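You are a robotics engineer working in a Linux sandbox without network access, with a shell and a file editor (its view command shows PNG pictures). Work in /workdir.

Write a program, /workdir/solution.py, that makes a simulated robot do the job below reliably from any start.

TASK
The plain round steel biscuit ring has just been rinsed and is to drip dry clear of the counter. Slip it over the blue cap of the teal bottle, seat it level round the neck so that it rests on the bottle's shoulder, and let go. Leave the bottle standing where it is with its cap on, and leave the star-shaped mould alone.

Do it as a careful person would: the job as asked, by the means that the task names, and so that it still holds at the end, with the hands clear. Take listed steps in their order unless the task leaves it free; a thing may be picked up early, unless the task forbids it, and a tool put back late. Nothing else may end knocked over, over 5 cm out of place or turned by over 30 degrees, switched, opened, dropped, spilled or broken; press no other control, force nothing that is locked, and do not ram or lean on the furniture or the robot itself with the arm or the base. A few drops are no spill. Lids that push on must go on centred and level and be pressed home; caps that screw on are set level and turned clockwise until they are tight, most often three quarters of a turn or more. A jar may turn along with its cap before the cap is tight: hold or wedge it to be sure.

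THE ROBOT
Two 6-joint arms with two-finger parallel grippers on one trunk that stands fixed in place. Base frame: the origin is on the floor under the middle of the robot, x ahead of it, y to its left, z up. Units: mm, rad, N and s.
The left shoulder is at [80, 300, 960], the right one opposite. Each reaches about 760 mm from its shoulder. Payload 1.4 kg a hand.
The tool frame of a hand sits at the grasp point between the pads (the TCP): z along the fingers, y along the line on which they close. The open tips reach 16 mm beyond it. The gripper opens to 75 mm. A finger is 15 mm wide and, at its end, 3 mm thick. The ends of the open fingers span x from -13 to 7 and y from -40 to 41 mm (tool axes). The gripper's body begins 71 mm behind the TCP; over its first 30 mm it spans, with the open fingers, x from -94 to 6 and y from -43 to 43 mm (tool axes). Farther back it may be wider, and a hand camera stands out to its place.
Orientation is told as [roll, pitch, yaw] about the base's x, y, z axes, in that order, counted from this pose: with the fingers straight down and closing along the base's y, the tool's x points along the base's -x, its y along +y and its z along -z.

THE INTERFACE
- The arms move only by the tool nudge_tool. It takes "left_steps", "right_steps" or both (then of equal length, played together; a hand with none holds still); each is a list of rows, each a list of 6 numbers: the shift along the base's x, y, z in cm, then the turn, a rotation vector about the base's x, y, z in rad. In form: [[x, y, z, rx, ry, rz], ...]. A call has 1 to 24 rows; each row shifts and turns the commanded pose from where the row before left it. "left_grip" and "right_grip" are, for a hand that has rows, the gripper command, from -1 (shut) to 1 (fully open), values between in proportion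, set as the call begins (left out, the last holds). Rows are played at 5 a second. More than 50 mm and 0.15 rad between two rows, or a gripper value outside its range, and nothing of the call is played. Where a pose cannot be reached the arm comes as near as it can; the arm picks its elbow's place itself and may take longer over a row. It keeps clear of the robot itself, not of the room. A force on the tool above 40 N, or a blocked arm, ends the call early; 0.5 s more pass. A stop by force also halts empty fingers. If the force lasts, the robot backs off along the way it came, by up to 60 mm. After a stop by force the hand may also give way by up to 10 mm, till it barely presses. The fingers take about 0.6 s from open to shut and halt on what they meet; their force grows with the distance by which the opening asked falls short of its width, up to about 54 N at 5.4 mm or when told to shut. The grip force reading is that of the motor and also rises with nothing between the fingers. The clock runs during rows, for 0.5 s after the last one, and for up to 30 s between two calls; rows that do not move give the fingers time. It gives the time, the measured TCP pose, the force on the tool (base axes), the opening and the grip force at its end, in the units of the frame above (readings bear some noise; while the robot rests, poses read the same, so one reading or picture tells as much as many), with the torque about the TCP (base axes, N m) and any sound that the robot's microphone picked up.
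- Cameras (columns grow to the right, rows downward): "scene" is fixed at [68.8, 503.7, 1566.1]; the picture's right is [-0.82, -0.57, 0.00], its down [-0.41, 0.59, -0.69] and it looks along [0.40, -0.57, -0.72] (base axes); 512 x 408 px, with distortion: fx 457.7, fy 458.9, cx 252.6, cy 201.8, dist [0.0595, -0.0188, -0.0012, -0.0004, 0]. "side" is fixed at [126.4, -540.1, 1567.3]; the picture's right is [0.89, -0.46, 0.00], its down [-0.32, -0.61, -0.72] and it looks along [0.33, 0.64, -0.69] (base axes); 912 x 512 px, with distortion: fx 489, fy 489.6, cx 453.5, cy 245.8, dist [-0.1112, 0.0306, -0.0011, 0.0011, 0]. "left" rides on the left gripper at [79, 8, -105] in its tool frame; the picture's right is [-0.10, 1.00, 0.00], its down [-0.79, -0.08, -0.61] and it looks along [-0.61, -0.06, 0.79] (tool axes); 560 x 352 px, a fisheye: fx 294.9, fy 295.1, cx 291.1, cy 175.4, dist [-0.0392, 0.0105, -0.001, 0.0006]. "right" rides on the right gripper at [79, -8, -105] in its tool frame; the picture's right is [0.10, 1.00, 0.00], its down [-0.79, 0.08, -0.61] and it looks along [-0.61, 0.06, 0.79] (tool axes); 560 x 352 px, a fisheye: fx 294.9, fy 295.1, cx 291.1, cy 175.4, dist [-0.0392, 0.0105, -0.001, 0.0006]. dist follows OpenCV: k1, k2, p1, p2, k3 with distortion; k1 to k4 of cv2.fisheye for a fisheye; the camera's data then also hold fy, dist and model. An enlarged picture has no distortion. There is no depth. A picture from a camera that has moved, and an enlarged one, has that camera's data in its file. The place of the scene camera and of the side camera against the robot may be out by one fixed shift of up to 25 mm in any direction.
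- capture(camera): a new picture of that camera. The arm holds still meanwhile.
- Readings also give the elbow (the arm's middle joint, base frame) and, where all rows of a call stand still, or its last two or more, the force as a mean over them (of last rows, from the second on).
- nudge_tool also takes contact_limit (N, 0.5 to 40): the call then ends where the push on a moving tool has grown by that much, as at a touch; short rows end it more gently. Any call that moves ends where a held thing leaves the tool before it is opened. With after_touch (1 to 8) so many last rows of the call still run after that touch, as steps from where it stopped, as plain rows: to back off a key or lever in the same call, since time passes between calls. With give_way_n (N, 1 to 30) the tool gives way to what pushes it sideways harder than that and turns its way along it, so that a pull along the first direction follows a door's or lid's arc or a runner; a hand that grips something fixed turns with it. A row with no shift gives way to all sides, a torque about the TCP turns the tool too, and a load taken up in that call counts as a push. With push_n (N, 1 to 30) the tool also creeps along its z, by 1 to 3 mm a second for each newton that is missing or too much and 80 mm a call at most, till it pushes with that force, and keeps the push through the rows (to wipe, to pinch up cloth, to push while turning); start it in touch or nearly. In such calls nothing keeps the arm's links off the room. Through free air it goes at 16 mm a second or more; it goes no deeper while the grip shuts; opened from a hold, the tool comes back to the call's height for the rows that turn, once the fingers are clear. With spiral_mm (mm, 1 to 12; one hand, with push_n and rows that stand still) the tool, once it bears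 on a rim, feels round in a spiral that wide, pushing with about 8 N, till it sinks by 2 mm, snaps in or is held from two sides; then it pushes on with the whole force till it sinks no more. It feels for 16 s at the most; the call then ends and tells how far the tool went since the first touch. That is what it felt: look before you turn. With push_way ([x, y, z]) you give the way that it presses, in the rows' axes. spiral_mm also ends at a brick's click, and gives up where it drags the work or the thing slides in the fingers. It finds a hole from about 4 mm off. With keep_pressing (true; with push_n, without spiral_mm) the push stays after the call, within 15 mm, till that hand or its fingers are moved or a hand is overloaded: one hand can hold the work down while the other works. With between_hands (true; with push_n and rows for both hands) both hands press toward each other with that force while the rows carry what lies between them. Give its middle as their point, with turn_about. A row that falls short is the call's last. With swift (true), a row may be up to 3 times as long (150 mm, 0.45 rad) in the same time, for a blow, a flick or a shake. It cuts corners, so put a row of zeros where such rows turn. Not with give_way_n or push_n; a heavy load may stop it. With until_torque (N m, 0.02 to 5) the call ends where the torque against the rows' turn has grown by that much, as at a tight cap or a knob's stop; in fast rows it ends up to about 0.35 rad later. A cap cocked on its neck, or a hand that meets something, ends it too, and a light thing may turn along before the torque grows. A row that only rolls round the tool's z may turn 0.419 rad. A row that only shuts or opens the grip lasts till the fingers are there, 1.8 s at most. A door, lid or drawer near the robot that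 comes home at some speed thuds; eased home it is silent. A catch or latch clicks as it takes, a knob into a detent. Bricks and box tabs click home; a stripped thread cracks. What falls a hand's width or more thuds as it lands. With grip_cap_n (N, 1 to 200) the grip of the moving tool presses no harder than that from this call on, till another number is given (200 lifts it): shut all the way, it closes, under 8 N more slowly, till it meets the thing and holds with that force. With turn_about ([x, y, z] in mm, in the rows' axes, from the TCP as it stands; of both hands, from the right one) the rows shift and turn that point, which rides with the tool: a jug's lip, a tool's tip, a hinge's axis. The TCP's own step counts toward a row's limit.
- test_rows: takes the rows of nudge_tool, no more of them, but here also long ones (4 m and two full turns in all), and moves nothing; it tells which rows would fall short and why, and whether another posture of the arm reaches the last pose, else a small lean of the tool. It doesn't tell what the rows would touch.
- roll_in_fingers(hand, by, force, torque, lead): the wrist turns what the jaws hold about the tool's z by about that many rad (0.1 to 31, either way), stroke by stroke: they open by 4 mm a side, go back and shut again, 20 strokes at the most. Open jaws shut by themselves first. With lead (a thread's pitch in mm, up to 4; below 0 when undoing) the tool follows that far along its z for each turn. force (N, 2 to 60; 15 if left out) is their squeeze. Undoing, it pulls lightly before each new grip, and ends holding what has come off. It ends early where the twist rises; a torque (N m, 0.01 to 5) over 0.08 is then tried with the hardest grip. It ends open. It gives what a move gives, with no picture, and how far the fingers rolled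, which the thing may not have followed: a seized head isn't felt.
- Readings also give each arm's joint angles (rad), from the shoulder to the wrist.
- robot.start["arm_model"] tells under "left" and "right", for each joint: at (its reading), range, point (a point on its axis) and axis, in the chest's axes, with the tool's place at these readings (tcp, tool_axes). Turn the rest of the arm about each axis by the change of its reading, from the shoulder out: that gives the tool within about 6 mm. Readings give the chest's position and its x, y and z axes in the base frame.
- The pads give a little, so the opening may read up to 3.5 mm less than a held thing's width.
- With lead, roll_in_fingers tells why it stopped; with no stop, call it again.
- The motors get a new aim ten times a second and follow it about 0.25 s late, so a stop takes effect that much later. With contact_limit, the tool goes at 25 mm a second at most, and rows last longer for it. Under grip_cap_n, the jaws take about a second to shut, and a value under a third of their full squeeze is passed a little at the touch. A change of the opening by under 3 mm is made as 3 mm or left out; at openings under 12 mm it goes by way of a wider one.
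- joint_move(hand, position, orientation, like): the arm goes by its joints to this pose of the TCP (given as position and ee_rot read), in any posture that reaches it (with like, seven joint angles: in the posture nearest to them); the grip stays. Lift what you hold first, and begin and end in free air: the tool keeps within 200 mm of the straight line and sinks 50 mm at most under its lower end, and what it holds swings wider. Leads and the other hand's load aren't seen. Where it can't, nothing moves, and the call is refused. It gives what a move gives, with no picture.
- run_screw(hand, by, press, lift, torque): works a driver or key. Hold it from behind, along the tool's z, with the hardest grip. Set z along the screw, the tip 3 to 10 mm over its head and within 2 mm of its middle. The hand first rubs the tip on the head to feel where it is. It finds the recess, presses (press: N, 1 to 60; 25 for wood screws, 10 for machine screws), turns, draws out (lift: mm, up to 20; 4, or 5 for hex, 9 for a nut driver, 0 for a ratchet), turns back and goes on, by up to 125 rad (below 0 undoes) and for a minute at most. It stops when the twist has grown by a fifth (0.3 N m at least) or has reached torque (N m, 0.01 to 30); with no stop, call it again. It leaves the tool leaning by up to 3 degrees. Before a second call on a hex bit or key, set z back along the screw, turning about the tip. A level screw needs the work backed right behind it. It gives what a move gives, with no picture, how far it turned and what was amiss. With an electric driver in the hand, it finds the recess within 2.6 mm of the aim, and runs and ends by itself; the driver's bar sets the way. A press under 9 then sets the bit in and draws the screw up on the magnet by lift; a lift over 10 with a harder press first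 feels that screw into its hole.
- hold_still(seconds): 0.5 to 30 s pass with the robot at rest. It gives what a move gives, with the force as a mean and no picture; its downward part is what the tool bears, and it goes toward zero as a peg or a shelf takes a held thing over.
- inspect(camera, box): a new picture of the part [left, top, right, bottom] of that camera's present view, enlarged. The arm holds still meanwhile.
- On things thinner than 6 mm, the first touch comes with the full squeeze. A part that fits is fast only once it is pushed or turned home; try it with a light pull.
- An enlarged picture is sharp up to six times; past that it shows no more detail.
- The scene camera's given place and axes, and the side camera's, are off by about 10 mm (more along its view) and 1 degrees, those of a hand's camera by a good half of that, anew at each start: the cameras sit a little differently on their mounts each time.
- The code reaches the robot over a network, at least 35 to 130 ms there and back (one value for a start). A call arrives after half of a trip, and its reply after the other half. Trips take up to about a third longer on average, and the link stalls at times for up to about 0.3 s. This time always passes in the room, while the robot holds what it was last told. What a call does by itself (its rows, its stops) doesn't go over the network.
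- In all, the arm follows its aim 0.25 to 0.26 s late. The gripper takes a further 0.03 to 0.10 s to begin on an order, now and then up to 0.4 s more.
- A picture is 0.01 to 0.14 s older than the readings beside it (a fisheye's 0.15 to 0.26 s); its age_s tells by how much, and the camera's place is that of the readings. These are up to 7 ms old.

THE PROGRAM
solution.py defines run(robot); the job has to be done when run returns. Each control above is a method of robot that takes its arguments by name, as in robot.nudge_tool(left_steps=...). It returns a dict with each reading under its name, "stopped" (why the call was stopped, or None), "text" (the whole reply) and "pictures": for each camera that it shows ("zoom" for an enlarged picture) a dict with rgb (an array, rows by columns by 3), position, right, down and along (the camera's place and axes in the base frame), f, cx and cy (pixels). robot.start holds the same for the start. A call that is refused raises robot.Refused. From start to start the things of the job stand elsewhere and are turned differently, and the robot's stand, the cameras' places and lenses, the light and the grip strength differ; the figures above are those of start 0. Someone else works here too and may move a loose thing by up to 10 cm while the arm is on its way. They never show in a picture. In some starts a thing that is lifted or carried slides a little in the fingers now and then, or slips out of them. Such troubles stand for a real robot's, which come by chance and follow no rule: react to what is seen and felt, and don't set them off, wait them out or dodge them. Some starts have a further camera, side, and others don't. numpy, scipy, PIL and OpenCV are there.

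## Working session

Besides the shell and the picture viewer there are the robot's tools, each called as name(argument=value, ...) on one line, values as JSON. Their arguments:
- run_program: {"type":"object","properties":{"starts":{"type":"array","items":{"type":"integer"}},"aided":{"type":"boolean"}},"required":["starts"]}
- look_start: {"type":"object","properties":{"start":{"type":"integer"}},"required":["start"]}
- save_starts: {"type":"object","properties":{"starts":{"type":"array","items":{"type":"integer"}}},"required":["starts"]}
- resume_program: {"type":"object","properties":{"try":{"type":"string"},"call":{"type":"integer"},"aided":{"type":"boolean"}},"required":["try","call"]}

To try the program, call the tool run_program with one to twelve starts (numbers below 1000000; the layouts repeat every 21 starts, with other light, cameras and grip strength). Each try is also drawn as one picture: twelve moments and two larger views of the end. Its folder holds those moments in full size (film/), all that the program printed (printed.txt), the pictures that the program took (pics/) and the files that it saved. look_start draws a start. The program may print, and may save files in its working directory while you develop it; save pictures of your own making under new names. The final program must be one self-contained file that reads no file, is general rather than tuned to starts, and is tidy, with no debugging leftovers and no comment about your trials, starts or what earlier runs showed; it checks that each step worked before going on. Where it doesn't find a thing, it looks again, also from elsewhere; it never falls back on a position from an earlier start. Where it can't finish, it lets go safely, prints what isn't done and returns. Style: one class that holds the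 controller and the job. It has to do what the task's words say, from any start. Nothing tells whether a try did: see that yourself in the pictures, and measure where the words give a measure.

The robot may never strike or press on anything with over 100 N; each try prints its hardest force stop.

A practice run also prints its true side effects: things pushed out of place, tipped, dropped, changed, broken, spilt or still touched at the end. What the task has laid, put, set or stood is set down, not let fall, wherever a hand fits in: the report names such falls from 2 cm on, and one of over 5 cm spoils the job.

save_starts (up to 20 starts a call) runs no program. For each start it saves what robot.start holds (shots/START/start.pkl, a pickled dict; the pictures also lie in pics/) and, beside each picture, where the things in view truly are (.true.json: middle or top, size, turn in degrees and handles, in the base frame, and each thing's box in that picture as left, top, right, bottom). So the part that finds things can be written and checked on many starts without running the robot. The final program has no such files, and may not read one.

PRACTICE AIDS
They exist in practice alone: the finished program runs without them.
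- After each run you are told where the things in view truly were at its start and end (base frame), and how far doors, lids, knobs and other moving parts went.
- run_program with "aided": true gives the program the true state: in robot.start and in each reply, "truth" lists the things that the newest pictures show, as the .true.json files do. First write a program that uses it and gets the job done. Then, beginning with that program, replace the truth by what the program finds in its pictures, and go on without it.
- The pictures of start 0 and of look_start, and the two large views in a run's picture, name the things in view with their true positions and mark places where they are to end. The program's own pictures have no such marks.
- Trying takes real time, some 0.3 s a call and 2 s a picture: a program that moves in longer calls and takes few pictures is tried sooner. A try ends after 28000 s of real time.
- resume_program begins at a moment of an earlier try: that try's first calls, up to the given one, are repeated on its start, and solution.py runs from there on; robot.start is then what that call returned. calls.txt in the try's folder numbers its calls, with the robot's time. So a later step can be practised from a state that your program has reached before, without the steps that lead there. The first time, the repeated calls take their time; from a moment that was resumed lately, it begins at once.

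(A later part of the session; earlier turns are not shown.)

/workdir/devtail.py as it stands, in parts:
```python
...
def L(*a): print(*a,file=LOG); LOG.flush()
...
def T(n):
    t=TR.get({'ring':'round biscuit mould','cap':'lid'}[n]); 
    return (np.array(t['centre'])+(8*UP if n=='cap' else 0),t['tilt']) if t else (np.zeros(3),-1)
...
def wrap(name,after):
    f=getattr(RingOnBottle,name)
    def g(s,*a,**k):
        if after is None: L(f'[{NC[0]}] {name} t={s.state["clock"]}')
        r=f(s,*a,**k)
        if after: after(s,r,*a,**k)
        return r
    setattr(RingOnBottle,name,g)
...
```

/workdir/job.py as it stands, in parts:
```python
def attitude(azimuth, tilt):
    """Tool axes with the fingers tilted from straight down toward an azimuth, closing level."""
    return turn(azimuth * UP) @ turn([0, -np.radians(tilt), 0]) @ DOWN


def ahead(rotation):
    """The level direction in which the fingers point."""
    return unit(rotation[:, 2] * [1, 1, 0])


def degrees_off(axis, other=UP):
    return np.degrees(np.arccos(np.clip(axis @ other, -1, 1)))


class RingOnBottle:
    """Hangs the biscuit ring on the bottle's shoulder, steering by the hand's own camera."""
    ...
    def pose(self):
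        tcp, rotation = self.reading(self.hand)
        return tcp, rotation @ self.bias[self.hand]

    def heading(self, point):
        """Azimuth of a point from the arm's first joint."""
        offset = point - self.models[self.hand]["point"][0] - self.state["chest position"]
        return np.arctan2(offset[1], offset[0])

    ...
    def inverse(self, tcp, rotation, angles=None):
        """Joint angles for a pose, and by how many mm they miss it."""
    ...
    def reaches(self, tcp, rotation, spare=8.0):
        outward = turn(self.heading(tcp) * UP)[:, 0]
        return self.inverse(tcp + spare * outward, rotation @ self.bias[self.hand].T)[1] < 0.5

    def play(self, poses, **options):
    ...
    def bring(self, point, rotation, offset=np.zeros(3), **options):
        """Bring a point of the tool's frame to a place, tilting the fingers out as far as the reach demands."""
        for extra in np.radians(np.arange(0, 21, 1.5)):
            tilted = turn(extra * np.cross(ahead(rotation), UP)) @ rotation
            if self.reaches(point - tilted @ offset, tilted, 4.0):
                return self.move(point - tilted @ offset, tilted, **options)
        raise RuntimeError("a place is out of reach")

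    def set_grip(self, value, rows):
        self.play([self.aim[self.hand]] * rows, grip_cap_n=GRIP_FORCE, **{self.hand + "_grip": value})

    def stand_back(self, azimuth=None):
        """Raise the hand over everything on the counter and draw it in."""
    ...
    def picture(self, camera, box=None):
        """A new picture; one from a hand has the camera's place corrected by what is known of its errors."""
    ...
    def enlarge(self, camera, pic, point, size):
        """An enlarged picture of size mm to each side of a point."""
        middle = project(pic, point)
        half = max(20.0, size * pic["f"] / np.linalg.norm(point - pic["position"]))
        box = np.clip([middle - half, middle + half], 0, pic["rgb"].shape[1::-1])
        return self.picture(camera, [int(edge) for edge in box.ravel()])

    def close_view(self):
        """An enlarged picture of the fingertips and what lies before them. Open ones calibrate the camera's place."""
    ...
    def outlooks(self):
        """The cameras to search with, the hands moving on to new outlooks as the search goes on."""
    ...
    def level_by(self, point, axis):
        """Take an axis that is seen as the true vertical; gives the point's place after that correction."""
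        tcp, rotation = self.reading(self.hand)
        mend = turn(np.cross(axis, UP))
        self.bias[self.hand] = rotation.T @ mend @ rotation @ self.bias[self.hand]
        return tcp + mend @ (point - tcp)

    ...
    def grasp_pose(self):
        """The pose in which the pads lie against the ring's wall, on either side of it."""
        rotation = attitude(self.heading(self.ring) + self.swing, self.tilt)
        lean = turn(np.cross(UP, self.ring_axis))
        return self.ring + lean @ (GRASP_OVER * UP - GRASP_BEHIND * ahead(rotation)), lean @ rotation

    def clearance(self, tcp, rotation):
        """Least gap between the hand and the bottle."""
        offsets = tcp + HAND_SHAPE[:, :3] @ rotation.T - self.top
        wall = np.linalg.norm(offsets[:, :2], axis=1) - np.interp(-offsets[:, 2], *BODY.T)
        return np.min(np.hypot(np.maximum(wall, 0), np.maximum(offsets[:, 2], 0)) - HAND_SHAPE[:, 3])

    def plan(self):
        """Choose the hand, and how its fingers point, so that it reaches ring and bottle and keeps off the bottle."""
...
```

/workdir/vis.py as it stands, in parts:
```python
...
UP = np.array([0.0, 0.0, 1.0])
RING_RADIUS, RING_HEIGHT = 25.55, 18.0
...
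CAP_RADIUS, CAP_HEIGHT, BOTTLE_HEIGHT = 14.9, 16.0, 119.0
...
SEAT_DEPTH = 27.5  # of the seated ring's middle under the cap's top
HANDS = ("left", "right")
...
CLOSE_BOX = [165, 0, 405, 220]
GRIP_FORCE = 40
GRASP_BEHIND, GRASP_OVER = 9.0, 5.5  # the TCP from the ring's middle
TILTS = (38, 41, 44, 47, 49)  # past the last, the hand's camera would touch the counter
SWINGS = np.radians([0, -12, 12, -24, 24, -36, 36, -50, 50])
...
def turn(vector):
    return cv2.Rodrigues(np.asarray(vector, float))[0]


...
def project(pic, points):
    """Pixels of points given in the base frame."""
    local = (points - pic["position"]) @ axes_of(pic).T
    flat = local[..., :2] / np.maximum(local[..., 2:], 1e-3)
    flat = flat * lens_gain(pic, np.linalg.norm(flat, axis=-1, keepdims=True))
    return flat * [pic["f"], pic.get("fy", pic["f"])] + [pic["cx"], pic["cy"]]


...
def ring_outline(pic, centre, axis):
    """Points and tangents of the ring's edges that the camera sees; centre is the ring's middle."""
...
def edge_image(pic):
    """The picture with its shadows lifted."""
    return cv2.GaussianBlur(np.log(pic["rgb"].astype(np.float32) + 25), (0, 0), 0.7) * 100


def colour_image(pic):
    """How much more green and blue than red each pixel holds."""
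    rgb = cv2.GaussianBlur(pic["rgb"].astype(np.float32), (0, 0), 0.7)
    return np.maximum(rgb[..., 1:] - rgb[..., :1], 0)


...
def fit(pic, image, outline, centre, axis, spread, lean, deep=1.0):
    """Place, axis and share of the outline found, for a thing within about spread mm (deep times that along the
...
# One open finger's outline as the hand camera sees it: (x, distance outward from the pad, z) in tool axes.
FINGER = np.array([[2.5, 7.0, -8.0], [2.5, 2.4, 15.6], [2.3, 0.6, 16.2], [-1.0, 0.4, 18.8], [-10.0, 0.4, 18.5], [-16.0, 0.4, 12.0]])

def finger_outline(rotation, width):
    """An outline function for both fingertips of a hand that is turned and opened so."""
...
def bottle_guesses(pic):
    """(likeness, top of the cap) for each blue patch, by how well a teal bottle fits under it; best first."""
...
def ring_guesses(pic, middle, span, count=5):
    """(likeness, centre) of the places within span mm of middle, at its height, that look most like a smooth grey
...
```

```bash
cd /workdir && cat job.py && cat build.sh devtail.py show.py
```

```text
def attitude(azimuth, tilt):
    """Tool axes with the fingers tilted from straight down toward an azimuth, closing level."""
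    return turn(azimuth * UP) @ turn([0, -np.radians(tilt), 0]) @ DOWN


def ahead(rotation):
    """The level direction in which the fingers point."""
    return unit(rotation[:, 2] * [1, 1, 0])


def degrees_off(axis, other=UP):
    return np.degrees(np.arccos(np.clip(axis @ other, -1, 1)))


class RingOnBottle:
    """Hangs the biscuit ring on the bottle's shoulder, steering by the hand's own camera."""

    def __init__(self, robot):
        self.robot = robot
        self.state = robot.start
        self.fixed_cameras = [name for name in ("scene", "side") if name in robot.start["pictures"]]
        self.models = {hand: {key: np.array(value, float) for key, value in robot.start["arm_model"][hand].items()}
                       for hand in HANDS}
        self.bias = {hand: np.eye(3) for hand in HANDS}  # from the tool's axes as read to the true ones
        self.mount = {hand: (np.zeros(3), 0.0) for hand in HANDS}  # the camera's shift, and how sure it is
        self.aim = {hand: self.reading(hand) for hand in HANDS}
        self.hand, self.tilt, self.swing = HANDS[0], TILTS[0], 0.0
        self.top = None  # middle of the cap's top
        self.ring, self.ring_axis = None, UP
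        self.held = None  # the ring's middle and axis in the tool's frame

    # ----- the arm

    def reading(self, hand):
        rotation = Rotation.from_euler("xyz", self.state[hand + "_ee_rot"]).as_matrix() @ DOWN
        return np.array(self.state[hand + "_position"]), rotation

    def pose(self):
        tcp, rotation = self.reading(self.hand)
        return tcp, rotation @ self.bias[self.hand]

    def heading(self, point):
        """Azimuth of a point from the arm's first joint."""
        offset = point - self.models[self.hand]["point"][0] - self.state["chest position"]
        return np.arctan2(offset[1], offset[0])

    def forward(self, angles):
        """TCP, tool axes and Jacobian at these joint angles."""
        model, rotation, shift, axes, points = self.models[self.hand], np.eye(3), np.zeros(3), [], []
        for axis, point, angle in zip(model["axis"], model["point"], angles - model["at"]):
            axes.append(rotation @ axis)
            points.append(rotation @ point + shift)
            rotation = rotation @ turn(axis * angle)
            shift = points[-1] - rotation @ point
        tcp = rotation @ model["tcp"] + shift
        jacobian = np.hstack([np.cross(axes, tcp - np.array(points)), LEVER * np.array(axes)]).T
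        return tcp + self.state["chest position"], rotation @ model["tool_axes"].T, jacobian

    def inverse(self, tcp, rotation, angles=None):
        """Joint angles for a pose, and by how many mm they miss it."""
        if angles is None:
            angles = np.array(self.state[self.hand + "_joint angles"])
        for _ in range(40):
            at, axes, jacobian = self.forward(angles)
            miss = np.r_[tcp - at, LEVER * turn_of(rotation @ axes.T)]
            if np.linalg.norm(miss) < 0.02:
                break
            step = np.linalg.solve(jacobian.T @ jacobian + 25 * np.eye(7), jacobian.T @ miss)
            angles = np.clip(angles + step / max(1, np.abs(step).max() / 0.3), *self.models[self.hand]["range"].T)
        return angles, np.linalg.norm(miss)

    def reaches(self, tcp, rotation, spare=8.0):
        outward = turn(self.heading(tcp) * UP)[:, 0]
        return self.inverse(tcp + spare * outward, rotation @ self.bias[self.hand].T)[1] < 0.5

    def play(self, poses, **options):
        rows = []
        for tcp, rotation in poses:
            last_tcp, last_rotation = self.aim[self.hand]
            rows.append([*map(float, (tcp - last_tcp) / 10), *map(float, turn_of(rotation @ last_rotation.T))])
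            self.aim[self.hand] = tcp, rotation
        self.state = {**self.state, **self.robot.nudge_tool(**{self.hand + "_steps": rows}, **options)}
        if self.state["stopped"]:
            self.aim[self.hand] = self.reading(self.hand)

    def glide(self, tcp, rotation, step):
        """One straight move, with each joint's command leading by what its friction holds back."""
        start, start_rotation = self.reading(self.hand)
        swing = turn_of(rotation @ self.bias[self.hand].T @ start_rotation.T)
        angles = self.inverse(start, start_rotation)[0]
        lead = np.clip(self.inverse(*self.aim[self.hand], angles)[0] - angles, -LEAD_DOWN, LEAD_UP)
        count = int(np.ceil(max(0.1, np.linalg.norm(tcp - start) / step, np.linalg.norm(swing) / 0.09)))
        poses = []
        for share in np.arange(1, count + 1) / count:
            before = angles
            angles = self.inverse(start + share * (tcp - start), turn(share * swing) @ start_rotation, angles)[0]
            lead = np.select([angles - before > 1e-3, angles - before < -1e-3], [LEAD_UP, -LEAD_DOWN], lead)
            poses.append(self.forward(angles + lead)[:2])
        poses += poses[-1:] * 3
        for first in range(0, len(poses), 24):
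            self.play(poses[first:first + 24])
            if self.state["stopped"]:
                raise RuntimeError("a move was stopped: " + self.state["stopped"])

    def move(self, tcp, rotation, within=None, step=30.0):
        for _ in range(4 if within else 1):
            self.glide(tcp, rotation, step)
            if within and np.linalg.norm(self.pose()[0] - tcp) < within:
                break

    def bring(self, point, rotation, offset=np.zeros(3), **options):
        """Bring a point of the tool's frame to a place, tilting the fingers out as far as the reach demands."""
        for extra in np.radians(np.arange(0, 21, 1.5)):
            tilted = turn(extra * np.cross(ahead(rotation), UP)) @ rotation
            if self.reaches(point - tilted @ offset, tilted, 4.0):
                return self.move(point - tilted @ offset, tilted, **options)
        raise RuntimeError("a place is out of reach")

    def set_grip(self, value, rows):
        self.play([self.aim[self.hand]] * rows, grip_cap_n=GRIP_FORCE, **{self.hand + "_grip": value})

    def stand_back(self, azimuth=None):
        """Raise the hand over everything on the counter and draw it in."""
        tcp, rotation = self.pose()
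        height = self.state["chest position"][2] + 130 if self.top is None else self.top[2] + 70
        if degrees_off(-rotation[:, 2]) < 10:
            self.move(tcp + 100 * UP, attitude(self.heading(tcp), 15))
        elif tcp[2] < height - 30:
            self.bring(tcp * [1, 1, 0] + height * UP - 0.3 * (height - tcp[2]) * ahead(rotation), rotation)
        rotation = attitude(self.heading(tcp) if azimuth is None else azimuth, 30)
        base = self.models[self.hand]["point"][0] + self.state["chest position"]
        self.move(base * [1, 1, 0] + height * UP + 330 * ahead(rotation), rotation)

    # ----- the cameras

    def picture(self, camera, box=None):
        """A new picture; one from a hand has the camera's place corrected by what is known of its errors."""
        if box is None:
            pic = self.robot.capture(camera=camera)["pictures"][camera]
        else:
            pic = self.robot.inspect(camera=camera, box=box)["pictures"]["zoom"]
        pic = {**pic, **{key: np.array(pic[key], float) for key in ("position", "right", "down", "along")}}
        if camera in HANDS:
            tcp, rotation = self.reading(camera)
            mend = rotation @ self.bias[camera] @ rotation.T
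            pic["position"] = tcp + mend @ (pic["position"] - tcp - rotation @ self.mount[camera][0])
            pic.update({key: mend @ pic[key] for key in ("right", "down", "along")})
        return pic

    def enlarge(self, camera, pic, point, size):
        """An enlarged picture of size mm to each side of a point."""
        middle = project(pic, point)
        half = max(20.0, size * pic["f"] / np.linalg.norm(point - pic["position"]))
        box = np.clip([middle - half, middle + half], 0, pic["rgb"].shape[1::-1])
        return self.picture(camera, [int(edge) for edge in box.ravel()])

    def close_view(self):
        """An enlarged picture of the fingertips and what lies before them. Open ones calibrate the camera's place."""
        pic = self.picture(self.hand, CLOSE_BOX)
        shift, sure = self.mount[self.hand]
        width = self.state[self.hand + "_width"]
        if sure < 0.95 and width > 70:
            tcp, rotation = self.pose()
            seen, _, quality = fit(pic, edge_image(pic), finger_outline(rotation, width), tcp, rotation[:, 0],
                                   4, 0.015, deep=2.5, guesses=12000)
            if quality > max(sure, 0.78):
                self.mount[self.hand] = shift + (seen - tcp) @ rotation, quality
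                pic["position"] = pic["position"] - (seen - tcp)
        return pic

    def outlooks(self):
        """The cameras to search with, the hands moving on to new outlooks as the search goes on."""
        yield from self.fixed_cameras
        for self.hand in sorted(HANDS, key=lambda hand: hand != self.hand):
            inward = -0.5 if self.hand == "left" else 0.5
            for azimuth in (inward, 0.0):
                self.stand_back(azimuth)
                yield self.hand
            yield from self.fixed_cameras

    @staticmethod
    def bottle_in(pic):
        """Top of the bottle's cap and its axis in an enlarged picture, or None."""
        for _, guess in bottle_guesses(pic)[:2]:
            top, axis, quality = fit(pic, colour_image(pic), bottle_outline, guess, UP, 3, 0.03, deep=4)
            if quality > 0.55:
                return top, axis
        return None

    @staticmethod
    def ring_in(pic, middle, span):
        """Middle and axis of the ring within span mm of a place in an enlarged picture, or None."""
        image, found = edge_image(pic), []
        for likeness, guess in ring_guesses(pic, middle, (span, span), 3):
            if likeness > 0.2:
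                centre, axis, quality = fit(pic, image, ring_outline, guess, UP, 3, 0.04, deep=4)
                if quality > 0.65:
                    found.append((likeness + quality, centre, axis))
        return max(found, key=lambda one: one[0])[1:] if found else None

    def find_bottle(self, camera, pic):
        for _, guess in bottle_guesses(pic)[:2]:
            found = self.bottle_in(self.enlarge(camera, pic, guess - UP * BOTTLE_HEIGHT / 2, 100))
            if found:
                self.top = found[0]
                return True
        return False

    def find_ring(self, camera, pic):
        """Search the counter, as far as the arms reach, for the ring."""
        middle = np.array([550.0, 0.0, self.top[2] - BOTTLE_HEIGHT + RING_HEIGHT / 2])
        for _, guess in ring_guesses(pic, middle, (270, 500)):
            found = self.ring_in(self.enlarge(camera, pic, guess, 70), guess, 25)
            if found:
                self.ring, self.ring_axis = found[0], UP
                return True
        return False

    def survey(self):
        for camera in self.outlooks():
            pic = self.picture(camera)
            self.find_bottle(camera, pic)
            if self.top is not None and self.find_ring(camera, pic):
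                return
        raise RuntimeError("the %s was not found" % ("bottle" if self.top is None else "ring"))

    def level_by(self, point, axis):
        """Take an axis that is seen as the true vertical; gives the point's place after that correction."""
        tcp, rotation = self.reading(self.hand)
        mend = turn(np.cross(axis, UP))
        self.bias[self.hand] = rotation.T @ mend @ rotation @ self.bias[self.hand]
        return tcp + mend @ (point - tcp)

    # ----- planning

    def grasp_pose(self):
        """The pose in which the pads lie against the ring's wall, on either side of it."""
        rotation = attitude(self.heading(self.ring) + self.swing, self.tilt)
        lean = turn(np.cross(UP, self.ring_axis))
        return self.ring + lean @ (GRASP_OVER * UP - GRASP_BEHIND * ahead(rotation)), lean @ rotation

    def clearance(self, tcp, rotation):
        """Least gap between the hand and the bottle."""
        offsets = tcp + HAND_SHAPE[:, :3] @ rotation.T - self.top
        wall = np.linalg.norm(offsets[:, :2], axis=1) - np.interp(-offsets[:, 2], *BODY.T)
        return np.min(np.hypot(np.maximum(wall, 0), np.maximum(offsets[:, 2], 0)) - HAND_SHAPE[:, 3])

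    def plan(self):
        """Choose the hand, and how its fingers point, so that it reaches ring and bottle and keeps off the bottle."""
        present, options = self.hand, []
        for self.hand in HANDS:
            for self.tilt in TILTS:
                seat_rotation = attitude(self.heading(self.top), self.tilt)
                seat = self.top + (GRASP_OVER - SEAT_DEPTH) * UP - GRASP_BEHIND * ahead(seat_rotation)
                strain = 0 if self.reaches(seat, seat_rotation) else 40 + np.linalg.norm(seat - self.reading(self.hand)[0]) / 10
                for self.swing in SWINGS:
                    tcp, rotation = self.grasp_pose()
                    gap = min(self.clearance(tcp + rise * (UP - 0.4 * ahead(rotation)), rotation) for rise in (0, 40, 80))
                    cost = strain + 2 * max(0, 30 - gap) + 20 * abs(self.swing) + (self.tilt - TILTS[0]) ** 2 / 10
                    options.append((cost - 5 * (self.hand == present), self.hand, self.tilt, self.swing, gap))
        for _, self.hand, self.tilt, self.swing, gap in sorted(options):
            if gap > 0 and self.reaches(*self.grasp_pose()):
                return
        self.hand = present
        raise RuntimeError("the ring lies where no hand can take it")

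    # ----- the job

    def sight_ring(self, span):
        """Measure the ring anew from the hand; False if it isn't about where it was."""
        found = self.ring_in(self.close_view(), self.ring, span)
        if not found:
            return False
        self.ring, self.ring_axis = found
        if degrees_off(self.ring_axis) < 8:
            self.ring, self.ring_axis = self.level_by(*found), UP
        return True

    def hover(self, back, rise, tilt):
        tcp, rotation = self.grasp_pose()
        self.bring(tcp + rise * UP - back * ahead(rotation), attitude(self.heading(self.ring) + self.swing, tilt))
        if not self.sight_ring(45):
            raise RuntimeError("the ring isn't where it was")
        self.top[2] = self.ring[2] - RING_HEIGHT / 2 + BOTTLE_HEIGHT

    def measure_ring(self, centre, axis):
        """The ring's middle and axis where it is expected close before the camera, and the picture."""
        pic = self.close_view()
        centre, axis, quality = fit(pic, edge_image(pic), ring_outline, centre, axis, 3, 0.05)
        if quality < 0.45:
            raise RuntimeError("the ring isn't seen at the fingers")
        hidden = np.zeros(pic["rgb"].shape[:2], np.uint8)
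        cv2.fillConvexPoly(hidden, cv2.convexHull(project(pic, ring_outline(pic, centre, axis)[0]).astype(np.int32)), 255)
        return centre, axis, {**pic, "hidden": cv2.dilate(hidden, np.ones((13, 13), np.uint8))}

    def grasp(self):
        """Bring the pads to either side of the ring and shut them."""
        for _ in range(3):
            self.move(*self.grasp_pose(), within=2.0, step=10)
            self.ring = self.measure_ring(self.ring, self.ring_axis)[0]
            if np.linalg.norm(self.grasp_pose()[0] - self.pose()[0]) < 3.0:
                break
        self.set_grip(-1, 6)
        tcp, rotation = self.pose()
        self.held = (self.ring - tcp) @ rotation, self.ring_axis @ rotation
        self.sight_held()

    def pick(self):
        self.stand_back(self.heading(self.ring))
        self.hover(170, 170, 32)
        self.find_bottle(self.hand, self.picture(self.hand))
        self.plan()
        self.hover(50, 100, 38)
        self.hover(15, 40, self.tilt)
        self.grasp()
        tcp, rotation = self.pose()
        self.move(tcp + 25 * UP, rotation, step=10)
        self.bring(tcp * [1, 1, 0] + (self.top[2] + 50) * UP - 60 * ahead(rotation), rotation)

    def sight_held(self):
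        """Measure how the ring sits in the fingers; gives the picture, with the ring marked as hiding what is behind."""
        if not 40 < self.state[self.hand + "_width"] < 58:
            raise RuntimeError("the ring isn't in the fingers")
        tcp, rotation = self.pose()
        self.ring, self.ring_axis, pic = self.measure_ring(tcp + rotation @ self.held[0], rotation @ self.held[1])
        self.held = (self.ring - tcp) @ rotation, self.ring_axis @ rotation
        return pic

    def carry(self, point, **options):
        """Bring the ring's middle to a place, with the ring level."""
        rotation = attitude(self.heading(self.top), self.tilt)
        self.bring(point, turn(np.cross(rotation @ self.held[1], UP)) @ rotation, self.held[0], **options)

    def sight_both(self):
        """Measure the held ring and the bottle in one picture; gives the ring's middle from the cap's top."""
        pic = self.sight_held()
        top, axis, quality = fit(pic, colour_image(pic), bottle_outline, self.top, UP, 3, 0.01)
        self.top = top
        tcp, rotation = self.pose()
        return tcp + rotation @ self.held[0] - self.top

    def slip_over(self):
        self.bring(self.top, attitude(self.heading(self.top), self.tilt), np.array([3.0, 0.0, 72.0]))
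        found = self.bottle_in(self.sight_held())
        if not found:
            raise RuntimeError("the bottle isn't where it was")
        self.top = found[0]
        self.carry(self.top + 25 * UP, within=3.0)
        self.sight_both()
        self.carry(self.top - (SEAT_DEPTH - 9) * UP, within=2.0, step=10)
        self.sight_both()

    def seat(self):
        self.carry(self.top - (SEAT_DEPTH + 4) * UP, step=4)
        self.sight_both()
        self.set_grip(1, 4)
        self.held = None
        tcp, rotation = self.pose()
        self.bring(tcp + 35 * UP - 15 * ahead(rotation), rotation, step=12)
        pic = self.close_view()
        fit(pic, edge_image(pic), ring_outline, self.top - SEAT_DEPTH * UP, UP, 3, 0.05)

    def run(self):
        self.survey()
        self.plan()
        self.pick()
        self.slip_over()
        self.seat()
        self.stand_back()


def run(robot):
    RingOnBottle(robot).run()
#!/bin/sh
cd /workdir
cat vis.py job.py > core.py
if [ "$1" = final ]; then cp core.py solution.py; else cat core.py devtail.py $2 > solution.py; fi
python -m py_compile solution.py && python -m pyflakes core.py 2>/dev/null; wc -l solution.py


import pickle, traceback, time, sys
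np.set_printoptions(suppress=True,precision=1,linewidth=200)
LOG=open('log.txt','w'); PICS=[]; TR={}; NC=[0]
def L(*a): print(*a,file=LOG); LOG.flush()
class Proxy:
    Refused=Exception
    def __init__(s,r): s.r=r; s.start=r.start; s.Refused=r.Refused; s.note(r.start)
    def note(s,r):
        for t in r.get('truth',[]) or []: TR[t['name']]=t
    def __getattr__(s,n):
        def f(**k):
            r=getattr(s.r,n)(**k); s.note(r); NC[0]+=1
            if r.get('stopped'): L('  STOP',r['stopped'])
            for l in r.get('text','').split('\n'):
                if n=='nudge_tool' and not l.startswith(('left','right','clock','chest')): L('  TEXT',l[:300])
            return r
        return f
def T(n):
    t=TR.get({'ring':'round biscuit mould','cap':'lid'}[n]); 
    return (np.array(t['centre'])+(8*UP if n=='cap' else 0),t['tilt']) if t else (np.zeros(3),-1)
_fit=fit
def fit(pic,image,outline,*a,**k):
    c,ax,q=_fit(pic,image,outline,*a,**k)
    n={ring_outline:'ring',bottle_outline:'cap'}.get(outline)
    if n and TR: L(f'    fit {n} {c} err {c-T(n)[0]} ax {np.degrees(ax[:2])} true {T(n)[1]} q {q:.2f}')
    else: L(f'    fit {n} {c} ax {np.degrees(ax[:2])} q {q:.2f}')
    return c,ax,q
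def wrap(name,after):
    f=getattr(RingOnBottle,name)
    def g(s,*a,**k):
        if after is None: L(f'[{NC[0]}] {name} t={s.state["clock"]}')
        r=f(s,*a,**k)
        if after: after(s,r,*a,**k)
        return r
    setattr(RingOnBottle,name,g)
for n in ('survey','pick','slip_over','seat','stand_back','put_back','retake','check','recover','drag'):
    if hasattr(RingOnBottle,n): wrap(n,None)
def a_glide(s,r,p,R,*a,**k):
    q,B=s.pose(); L(f'[{NC[0]}]  to {p} tilt {degrees_off(-R[:,2]):.1f} err {q-p} {np.degrees(turn_of(B@R.T))} F {s.state[s.hand+"_contact_force"]} w {s.state[s.hand+"_width"]}')
wrap('glide',a_glide)
def a_pic(s,r,cam,box=None):
    PICS.append(dict(n=NC[0],pic=r,pose=s.pose(),ring=T('ring'),cap=T('cap'),width=s.state[s.hand+'_width'])); L(f'[{NC[0]}]  pic#{len(PICS)-1} {cam} {"zoom" if box else ""}'+(f' camoff {(r["position"]-s.pose()[0])@s.pose()[1]+s.mount[s.hand][0]}' if cam in HANDS else '')+(f' true ring {T("ring")[0]} cap {T("cap")[0]}' if TR else ''))
wrap('picture',a_pic)
wrap('plan',lambda s,r:L('plan',s.hand,s.tilt,round(np.degrees(s.swing))))
wrap('level_by',lambda s,r,*a:L('    bias',np.degrees(turn_of(s.bias[s.hand])),'mount',s.mount[s.hand][0]))
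def a_held(s,r,*a,**k):
    R=attitude(0,s.tilt); L('    held',R@s.held[0],np.degrees((R@s.held[1])[:2]))
wrap('sight_held',a_held)
def a_both(s,r,*a,**k):
    Z=turn(s.heading(s.top)*UP); L('    REL',r@Z,'axis',np.degrees((s.pose()[1]@s.held[1]@Z)[:2]),'true',(T('ring')[0]-T('cap')[0])@Z,T('ring')[1])
wrap('sight_both',a_both)
def run(robot):
    j=RingOnBottle(Proxy(robot))
    try: j.run()
    except Exception: L(traceback.format_exc()); print(traceback.format_exc()[-300:])
    finally: pickle.dump(PICS,open('pics.pkl','wb')); L('end',j.state['clock'],NC[0]); LOG.close()
import pickle,sys,cv2,numpy as np
ims=[]
for a in sys.argv[1:]:
    d,ks=a.split(':'); P=pickle.load(open(f'runs/{d}/pics.pkl','rb'))
    for k in ks.split(','):
        im=P[int(k)]['pic']['rgb']; s=560/max(im.shape[:2]); im=cv2.resize(im,None,fx=s,fy=s,interpolation=cv2.INTER_AREA)
        im=cv2.copyMakeBorder(im,0,560-im.shape[0],0,560-im.shape[1],0)
        cv2.putText(im,f'{d} {k}',(5,550),0,.7,(255,255,0),2); ims.append(im)
n=min(len(ims),3 if len(ims) in(5,6,9) else 4)
while len(ims)%n: ims.append(ims[0]*0)
m=np.vstack([np.hstack(ims[k:k+n]) for k in range(0,len(ims),n)])
s=min(1,1700/m.shape[1]); cv2.imwrite('pics/z.png',cv2.resize(m,None,fx=s,fy=s,interpolation=cv2.INTER_AREA)[...,::-1])
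```

```bash
cd /workdir && cat exp2.py; ls runs; cat t10.py t11.py | head -80; nproc
```

```text
def run(robot):
    j=RingOnBottle(Proxy(robot)); S=open('seat.txt','w')
    def P(*a): print(*a,file=S); S.flush()
    try:
        j.survey(); j.plan(); j.pick(); j.slip_over()
        Z=turn(j.heading(j.top)*UP)
        def st(tag):
            r=j.sight_both(); P('  ',tag,'rel',r@Z,'ax',np.degrees((j.ring_axis@Z)[:2]),'true',(T('ring')[0]-T('cap')[0])@Z,T('ring')[1],'F',np.array(j.state[j.hand+'_contact_force'])@Z,'cap',T('cap')[0],T('cap')[1])
        for off,mode in (((0,0),'p4'),((3,0),'p4'),((-3,0),'p15'),((0,3),'p15'),((3,0),'push'),((0,-3),'push'),((-3,0),'push')):
            P(off,mode); o=Z@np.r_[off,0.]
            j.carry(j.top-(SEAT_DEPTH-7)*UP+o,within=2.0,step=10); st('pre ')
            if mode=='push':
                j.play([j.aim[j.hand]]*10,push_n=4,push_way=[0,0,-1],give_way_n=1); P(j.state['text'][-200:].replace('\n','|'))
                j.aim[j.hand]=j.reading(j.hand)
            else: j.carry(j.top-(SEAT_DEPTH+int(mode[1:]))*UP+o,step=4)
            st('seat')
            j.set_grip(1,4)
            c,a,pic=j.measure_ring(j.ring,j.ring_axis); j.ring,j.ring_axis=c,a
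            j.top=fit(pic,colour_image(pic),bottle_outline,j.top,UP,3,.01)[0]
            P('   open rel',(c-j.top)@Z,'ax',np.degrees((a@Z)[:2]),'true',(T('ring')[0]-T('cap')[0])@Z,T('ring')[1])
            j.swing=0; j.grasp(); st('grip')
            j.carry(j.top-(SEAT_DEPTH-12)*UP,step=10); j.sight_both()
    except Exception: L(traceback.format_exc()); print(traceback.format_exc()[-300:])
    finally: pickle.dump(PICS,open('pics.pkl','wb'))
003_start4
004_start4
005_start3
006_start0
006_start5
006_start8
007_start1
007_start5
007_start8
008_start0
009_start1
009_start8
import pickle,time,numpy as np,vis,vis_a
from vis import *
np.set_printoptions(suppress=True,precision=1,linewidth=170)
rng=np.random.default_rng(1); res={}; ims=[]
for d in('007_start1','007_start5','007_start8'):
    P=[e for e in pickle.load(open(f'runs/{d}/pics.pkl','rb')) if e['width']>70 and e['pic']['rgb'].shape==(560,560,3)]
    for k,e in enumerate(P):
        pic=e['pic']; p,R=e['pose']; o=finger_outline(R,e['width']); im=edge_image(pic)
        c,a,q=vis_a.fit(pic,im,o,p,R[:,0],5,.015,2.5,30000)
        print(d,k,(c-p)@R,round(q,2))
        s=unit(p-pic['position'])
        for t in range(6):
            g=c+rng.normal(size=3)*3+s*rng.normal()*10
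            for n,f in(('old12k',lambda:vis_a.fit(pic,im,o,g,R[:,0],4,.015,2.5,12000)),('new',lambda:vis.fit(pic,im,o,g,R[:,0],4,.015,2.5))):
                c2,a2,q2=f(); res.setdefault(n,[]).append(np.linalg.norm(c2-c)<1.5)
for n in res: print(n,np.mean(res[n]))
import pickle,time,numpy as np,vis
from vis import *
from scipy.optimize import minimize
np.set_printoptions(suppress=True,precision=2,linewidth=170)
E=[]
for d in('007_start1','007_start5','007_start8'):
    E+=[e for e in pickle.load(open(f'runs/{d}/pics.pkl','rb')) if e['width']>70 and e['pic']['rgb'].shape==(560,560,3)][2:4]
E+=[e for e in pickle.load(open('runs/006_start0/log.pkl','rb')) if e['tag'] in('hover','down')]
S=[]
for e in E:
    pic=e['pic']; p,R=e['pose']; im=edge_image(pic); c,a,q=fit(pic,im,finger_outline(R,e['width']),p,R[:,0],4,.015,2.5); S.append((pic,im,R,e['width'],c,a)); print(round(q,2),(c-p)@R)
F0=vis.FINGER.copy(); cam=np.array([79,-37.5,-105])
def ev(F):
    vis.FINGER=F
    return np.array([refine(pic,im,finger_outline(R,w),c,a,(c,R[:,0],10,.015),(4,3,2,2))[2] for pic,im,R,w,c,a in S])
best=ev(F0).mean(); F=F0
for i in (0,1,0,4,5,1):
    for t in (-8,-4,4,8,12,16,24):
        G=F0.copy() if 0 else F.copy(); G[i]+=t*unit(G[i]-cam); v=ev(G)
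        if v.mean()>best+.003: best=v.mean(); B=G; print(i,t,G[i],v)
    F=B if 'B' in dir() else F
print(F)
2
```

View /workdir/start0/pics/000_side.png

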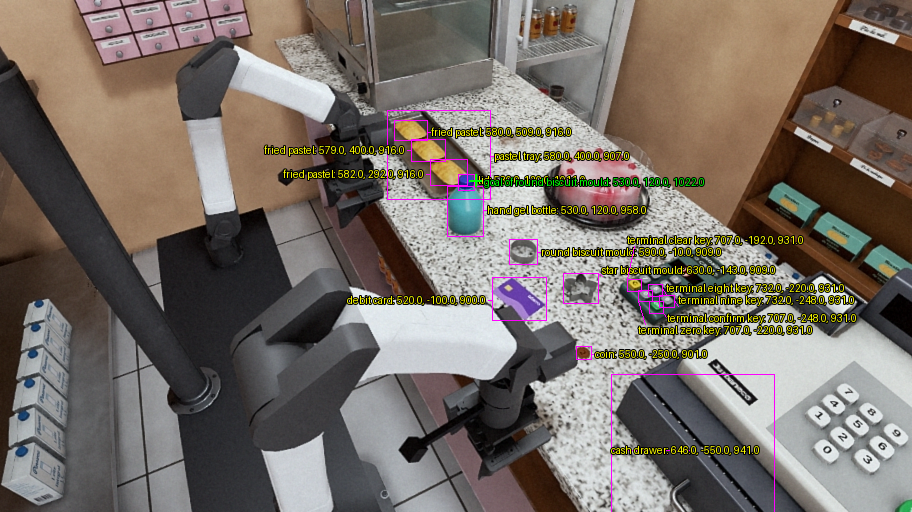

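```bash
cd /workdir && cp job.py job_a.py && python - <<'EOF'
s=open('job.py').read()
a=s.index('    def close_view(self):')
b=s.index('    def outlooks(self):')
s=s[:a]+'''    def close_view(self):
        """An enlarged picture of the fingertips and what lies before them. Open ones calibrate the camera's place."""
        pic = self.picture(self.hand, CLOSE_BOX)
        shift, sure = self.mount[self.hand]
        width = self.state[self.hand + "_width"]
        if sure < 0.9 and width > 70:
            tcp, rotation = self.pose()
            seen, _, quality = fit(pic, edge_image(pic), finger_outline(rotation, width), tcp, rotation[:, 0], 4, 0.015, 2.5)
            if quality > max(sure, 0.62):
                self.mount[self.hand] = shift + (seen - tcp) @ rotation, quality
                pic["position"] = pic["position"] - (seen - tcp)
        return pic

'''+s[b:]
a=s.index('    @staticmethod\n    def bottle_in')
b=s.index('    def level_by')
s=s[:a]+'''    @staticmethod
    def bottle_in(pic):
        """Top of the bottle's cap and its axis in an enlarged picture, or None."""
        for _, guess in bottle_guesses(pic)[:2]:
            rough = fit(pic, colour_image(pic), bottle_outline, guess, UP, 3, 0.03, 4)
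            if rough[2] > 0.45:
                fine = fit(pic, edge_image(pic), bottle_outline, *rough[:2], 2, 0.01, 2)
                return (fine if fine[2] > 0.5 else rough)[:2]
        return None

    @staticmethod
    def ring_in(pic, middle, span):
        """Middle and axis of the ring within span mm of a place in an enlarged picture, or None."""
        guesses = [middle] + [guess for likeness, guess in ring_guesses(pic, middle, (span, span), 3) if likeness > 0.2]
        for lean in (0.04, 0.25):
            centre, axis, quality = max((fit_ring(pic, guess, UP, 3, lean, 4) for guess in guesses), key=lambda one: one[2])
            if quality > 0.6:
                return centre, axis
        return None

    def ring_on_neck(self, pic):
        """Whether an enlarged picture shows the ring round the bottle's neck; notes its place if so."""
        fits = [fit_ring(pic, self.top - depth * UP, UP, 3, lean) for depth, lean in ((SEAT_DEPTH, 0.05), (SEAT_DEPTH - 5, 0.25))]
        centre, axis, quality = max(fits, key=lambda one: one[2])
        self.on_neck = quality > 0.5 and np.linalg.norm((centre - self.top)[:2]) < 15
        if self.on_neck:
            self.ring, self.ring_axis = centre, axis
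        return self.on_neck

    def find_bottle(self, camera, pic):
        """Search a picture for the bottle; gives an enlarged picture of it, or None."""
        for _, guess in bottle_guesses(pic)[:2]:
            close = self.enlarge(camera, pic, guess - UP * BOTTLE_HEIGHT / 2, 100)
            found = self.bottle_in(close)
            if found:
                self.top = found[0]
                return close
        return None

    def find_ring(self, camera, pic):
        """Search the counter, as far as the arms reach, for the ring."""
        middle = np.array([550.0, 0.0, self.top[2] - BOTTLE_HEIGHT + RING_HEIGHT / 2])
        for _, guess in ring_guesses(pic, middle, (270, 500)):
            found = self.ring_in(self.enlarge(camera, pic, guess, 70), guess, 25)
            if found:
                self.ring, self.ring_axis, self.on_neck = found[0], UP, False
                return True
        return False

    def survey(self):
        """Find the bottle, and the ring on it or on the counter."""
        for camera in self.outlooks():
            pic = self.picture(camera)
            close = self.find_bottle(camera, pic)
            if close and self.ring_on_neck(close) or self.top is not None and self.find_ring(camera, pic):
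                return
        raise RuntimeError("the %s was not found" % ("bottle" if self.top is None else "ring"))

'''+s[b:]
a=s.index('    # ----- the job')
s=s[:a]+'''    # ----- taking the ring

    def hover(self, back, rise, tilt):
        """Measure the ring anew from a place behind and over it; gives how far it is from where it was thought."""
        tcp, rotation = self.grasp_pose()
        self.bring(tcp + rise * UP - back * ahead(rotation), attitude(self.heading(self.ring) + self.swing, tilt))
        expected, found = self.ring, self.ring_in(self.close_view(), self.ring, 45)
        if not found:
            raise RuntimeError("the ring isn't where it was")
        self.ring, self.ring_axis = found
        if degrees_off(self.ring_axis) < 8:
            self.ring, self.ring_axis = self.level_by(*found), UP
        self.top[2] = self.ring[2] - RING_HEIGHT / 2 + BOTTLE_HEIGHT
        return np.linalg.norm(self.ring - expected)

    def measure_ring(self, centre, axis):
        """Measure the ring where it is expected, close before the camera. Gives the picture, with the ring marked
        as hiding what is behind it."""
        pic = self.close_view()
        fits = [fit_ring(pic, centre, axis, 3, 0.05)]
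        if fits[0][2] < 0.7:
            fits += [fit_ring(pic, centre, axis, spread, lean) for spread, lean in ((6, 0.1), (5, 0.3))]
        centre, axis, quality = max(fits, key=lambda one: one[2])
        if quality < 0.4:
            raise RuntimeError("the ring isn't seen at the fingers")
        self.ring, self.ring_axis = centre, axis
        hidden = np.zeros(pic["rgb"].shape[:2], np.uint8)
        cv2.fillConvexPoly(hidden, cv2.convexHull(project(pic, ring_outline(pic, centre, axis)[0]).astype(np.int32)), 255)
        return {**pic, "hidden": cv2.dilate(hidden, np.ones((13, 13), np.uint8))}

    def holds(self):
        return self.held is not None and 40 < self.state[self.hand + "_width"] < 58

    def sight_held(self):
        """Measure how the ring sits in the fingers; gives the picture."""
        if not self.holds():
            raise RuntimeError("the ring isn't in the fingers")
        tcp, rotation = self.pose()
        pic = self.measure_ring(tcp + rotation @ self.held[0], rotation @ self.held[1])
        self.held = (self.ring - tcp) @ rotation, self.ring_axis @ rotation
        return pic

    def grasp(self):
        """Bring the pads to either side of the ring and shut them."""
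        for _ in range(4):
            self.bring(*self.grasp_pose(), within=2.0, step=10)
            self.measure_ring(self.ring, self.ring_axis)
            miss = np.linalg.norm(self.grasp_pose()[0] - self.pose()[0])
            if miss < 3.0:
                break
        if miss > 7:
            raise RuntimeError("the fingers didn't get round the ring")
        self.set_grip(-1, 6)
        tcp, rotation = self.taken_at = self.pose()
        self.held = (self.ring - tcp) @ rotation, self.ring_axis @ rotation
        self.sight_held()

    def pick(self):
        """Lift the ring off the counter, higher than the bottle."""
        self.plan()
        self.stand_back(self.heading(self.ring))
        self.hover(170, 170, 32)
        self.find_bottle(self.hand, self.picture(self.hand))
        self.plan()
        for back, rise, tilt in ((50, 100, 38), (15, 40, self.tilt)):
            if self.hover(back, rise, tilt) > 30:
                raise RuntimeError("the ring has been moved")
        self.grasp()
        tcp, rotation = self.pose()
        self.bring(tcp + 25 * UP, rotation, step=10)
        self.bring(tcp * [1, 1, 0] + (self.top[2] + 50) * UP - 60 * ahead(rotation), rotation)

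    def retake(self):
        """Take hold of the ring where it hangs askew on the bottle."""
        self.swing = 0.0
        tcp, rotation = self.grasp_pose()
        self.bring(tcp + 35 * UP - 15 * ahead(rotation), rotation)
        self.measure_ring(self.ring, self.ring_axis)
        self.grasp()

    # ----- at the bottle

    def face_bottle(self):
        """Stand off over the bottle and measure it, following it if it has been moved; gives the picture."""
        for camera in (self.hand, self.hand, *self.fixed_cameras, self.hand):
            self.bring(self.top, attitude(self.heading(self.top), self.tilt), STAND_OFF)
            pic = self.sight_held() if self.held else self.close_view()
            found = self.bottle_in(pic)
            if found and np.linalg.norm(found[0] - self.top) < 30:
                self.top = found[0]
                if degrees_off(found[1]) > 12:
                    raise RuntimeError("the bottle isn't upright")
                return pic, found[1]
            self.find_bottle(camera, self.picture(camera))
        raise RuntimeError("the bottle isn't where it was")

    def carry(self, depth, **options):
        """Bring the ring, level, onto the bottle's axis at a depth under the cap's top. Gives what one picture of
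        both then shows: how far it is off the axis, its depth and its tilt."""
        rotation = attitude(self.heading(self.top), self.tilt)
        self.bring(self.top - depth * UP, turn(np.cross(rotation @ self.held[1], UP)) @ rotation, self.held[0], **options)
        pic = self.sight_held()
        top, axis, quality = fit(pic, edge_image(pic), bottle_outline, self.top, UP, 3, 0.01)
        if quality < 0.5:
            found = self.bottle_in(pic)
            if not found:
                raise RuntimeError("the bottle isn't seen behind the ring")
            top, axis = found
        lie = self.lie(top, axis)
        self.top = self.level_by(top, axis)
        return lie

    def lie(self, top, axis):
        """How far the ring is off the bottle's axis, its depth under the cap's top and its tilt."""
        offset = top - self.ring
        return np.linalg.norm(np.cross(offset, axis)), offset @ axis, degrees_off(self.ring_axis, axis)

    def slip_over(self):
        """Centre the ring over the cap."""
        axis = self.face_bottle()[1]
        self.top = self.level_by(self.top, axis)
        for _ in range(4):
            if self.carry(-20, within=3.0)[0] < 5:
                return
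        raise RuntimeError("the ring couldn't be centred over the cap")

    def seat(self):
        """Lower the ring round the neck, true it there, press it lightly onto the shoulder and let go."""
        for _ in range(4):
            off, _, tilt = self.carry(SEAT_DEPTH - 8, within=2.0, step=10)
            if off < 2.5 and tilt < 2:
                break
        for press in (4, 7, 10, 13):
            off, depth, tilt = self.carry(SEAT_DEPTH + press, step=4)
            if depth > SEAT_DEPTH - 0.8:
                break
        if depth < SEAT_DEPTH - 8 or off > 10:
            raise RuntimeError("the ring didn't go down onto the shoulder")
        self.release()
        self.on_neck = True

    def release(self):
        self.held = None
        self.set_grip(1, 4)

    def check(self):
        """Draw the hand off and see whether the ring lies level on the shoulder."""
        pic, axis = self.face_bottle()
        if not self.ring_on_neck(pic):
            raise RuntimeError("the ring isn't on the bottle")
        _, depth, tilt = self.lie(self.top, axis)
        return depth > SEAT_DEPTH - 4 and tilt < 4

    # ----- the job

    def put_back(self):
        """Set a held ring down where it was taken, open the fingers and clear the hand."""
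        if self.holds():
            tcp, rotation = self.taken_at
            self.bring(self.pose()[0] + 45 * UP, self.pose()[1], step=10)
            self.stand_back(self.heading(tcp))
            self.bring(tcp + 60 * UP, rotation)
            self.bring(tcp, rotation, step=8)
        self.release()
        self.stand_back()

    def attempt(self):
        self.survey()
        if not self.on_neck:
            self.pick()
            self.slip_over()
            self.seat()
        while not self.check():
            if self.retakes == 3:
                return False
            self.retakes += 1
            self.retake()
            self.seat()
        return True

    def run(self):
        for _ in range(6):
            try:
                level = self.attempt()
                self.stand_back()
                print("The ring rests level on the bottle's shoulder." if level else "Not done: the ring hangs askew on the bottle.")
                return
            except (RuntimeError, self.robot.Refused) as setback:
                print("Setback:", setback)
                self.put_back()
        print("Not done: the ring isn't seated on the bottle.")


def run(robot):
    RingOnBottle(robot).run()
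'''
s=s.replace('''        self.held = None  # the ring's middle and axis in the tool's frame
''','''        self.on_neck = False
        self.held = None  # the ring's middle and axis in the tool's frame
        self.taken_at = None
        self.retakes = 0
''')
s=s.replace('''            if gap > 0 and self.reaches(*self.grasp_pose()):
                return
''','''            if gap > 0 and self.reaches(*self.grasp_pose()):
                return
''')
open('job.py','w').write(s)
v=open('vis.py').read()
v=v.replace("GRIP_FORCE = 40\n","STAND_OFF = np.array([3.0, 0.0, 72.0])  # the cap's top in the tool's frame when the hand faces the bottle\nGRIP_FORCE = 40\n")
v=v.replace("[[2.5, 7.0, -8.0],","[[-1.3, 9.2, -3.2],")
open('vis.py','w').write(v)
d=open('devtail.py').read()
a=d.index('def a_both'); b=d.index('def run(robot)')
d=d[:a]+'''def a_lie(s,r,top,axis):
    Z=turn(s.heading(s.top)*UP); L('    LIE',np.array(r),'rel',(s.ring-top)@Z,'ax',np.degrees(((s.ring_axis-axis)@Z)[:2]),*(('true',(T('ring')[0]-T('cap')[0])@Z,T('ring')[1]) if TR else ()))
wrap('lie',a_lie)
_fr=fit_ring
def fit_ring(*a,**k):
    r=_fr(*a,**k); L(f'      -> q {r[2]:.2f}'); return r
_print=print
def print(*a,**k):
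    if 'file' not in k: L('PRINT',*a)
    _print(*a,**k)
'''+d[b:]
d=d.replace("'check','recover','drag')","'check','face_bottle','grasp','release','drag')")
d=d.replace("LOG=open","import builtins\nprint=builtins.print\nLOG=open")
open('devtail.py','w').write(d)
EOF
./build.sh
```

```text
855 solution.py
```

```bash
cd /workdir && python - <<'EOF'
s=open('job.py').read()
a=s.index('    def reaches(self')
b=s.index('    def play(self')
s=s[:a]+'''    def shortfall(self, tcp, rotation, spare):
        """By how many mm the arm misses a pose that is moved outward by a spare distance."""
        outward = turn(self.heading(tcp) * UP)[:, 0]
        return max(0.0, self.inverse(tcp + spare * outward, rotation @ self.bias[self.hand].T)[1] - 0.5)

'''+s[b:]
s=s.replace("if self.reaches(point - tilted @ offset, tilted, 4.0):","if not self.shortfall(point - tilted @ offset, tilted, 4.0):")
a=s.index('    def plan(self')
b=s.index('    # ----- taking the ring')
s=s[:a]+'''    def plan(self, hands):
        """Choose the hand, and how its fingers point, that best reaches ring and bottle and keeps off the bottle.
        Gives whether that will do."""
        options = []
        for self.hand in hands:
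            for self.tilt in TILTS:
                rotation = attitude(self.heading(self.top), self.tilt)
                to_seat = self.shortfall(self.top + (GRASP_OVER - SEAT_DEPTH) * UP - GRASP_BEHIND * ahead(rotation), rotation, 15)
                for self.swing in SWINGS:
                    tcp, rotation = self.grasp_pose()
                    to_ring = self.shortfall(tcp, rotation, 10)
                    gap = min(self.clearance(tcp + rise * (UP - 0.4 * ahead(rotation)), rotation) for rise in (0, 40, 80))
                    cost = (10 * to_ring + 5 * to_seat + 2 * max(0, 30 - gap) + 20 * max(0, 8 - gap)
                            + 20 * abs(self.swing) + (self.tilt - TILTS[0]) ** 2 / 10)
                    options.append((cost, self.hand, self.tilt, self.swing, to_ring < 8 and to_seat < 25 and gap > 0))
        _, self.hand, self.tilt, self.swing, will_do = min(options)
        return will_do

'''+s[b:]
s=s.replace('''        self.plan()
        self.stand_back(self.heading(self.ring))
        self.hover(170, 170, 32)
        self.find_bottle(self.hand, self.picture(self.hand))
        self.plan()
''','''        for _ in HANDS:
            self.plan(HANDS)
            self.stand_back(self.heading(self.ring))
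            self.hover(170, 170, 32)
            self.find_bottle(self.hand, self.picture(self.hand))
            if self.plan([self.hand]):
                break
            self.stand_back(0.0)
        else:
            raise RuntimeError("no hand can bring the ring to the bottle")
''')
open('job.py','w').write(s)
d=open('devtail.py').read()
d=d.replace("wrap('plan',lambda s,r:L('plan',s.hand,s.tilt,round(np.degrees(s.swing))))","wrap('plan',lambda s,r,*a:L('plan',s.hand,s.tilt,round(np.degrees(s.swing)),r))")
open('devtail.py','w').write(d)
EOF
./build.sh
```

```text
860 solution.py
```

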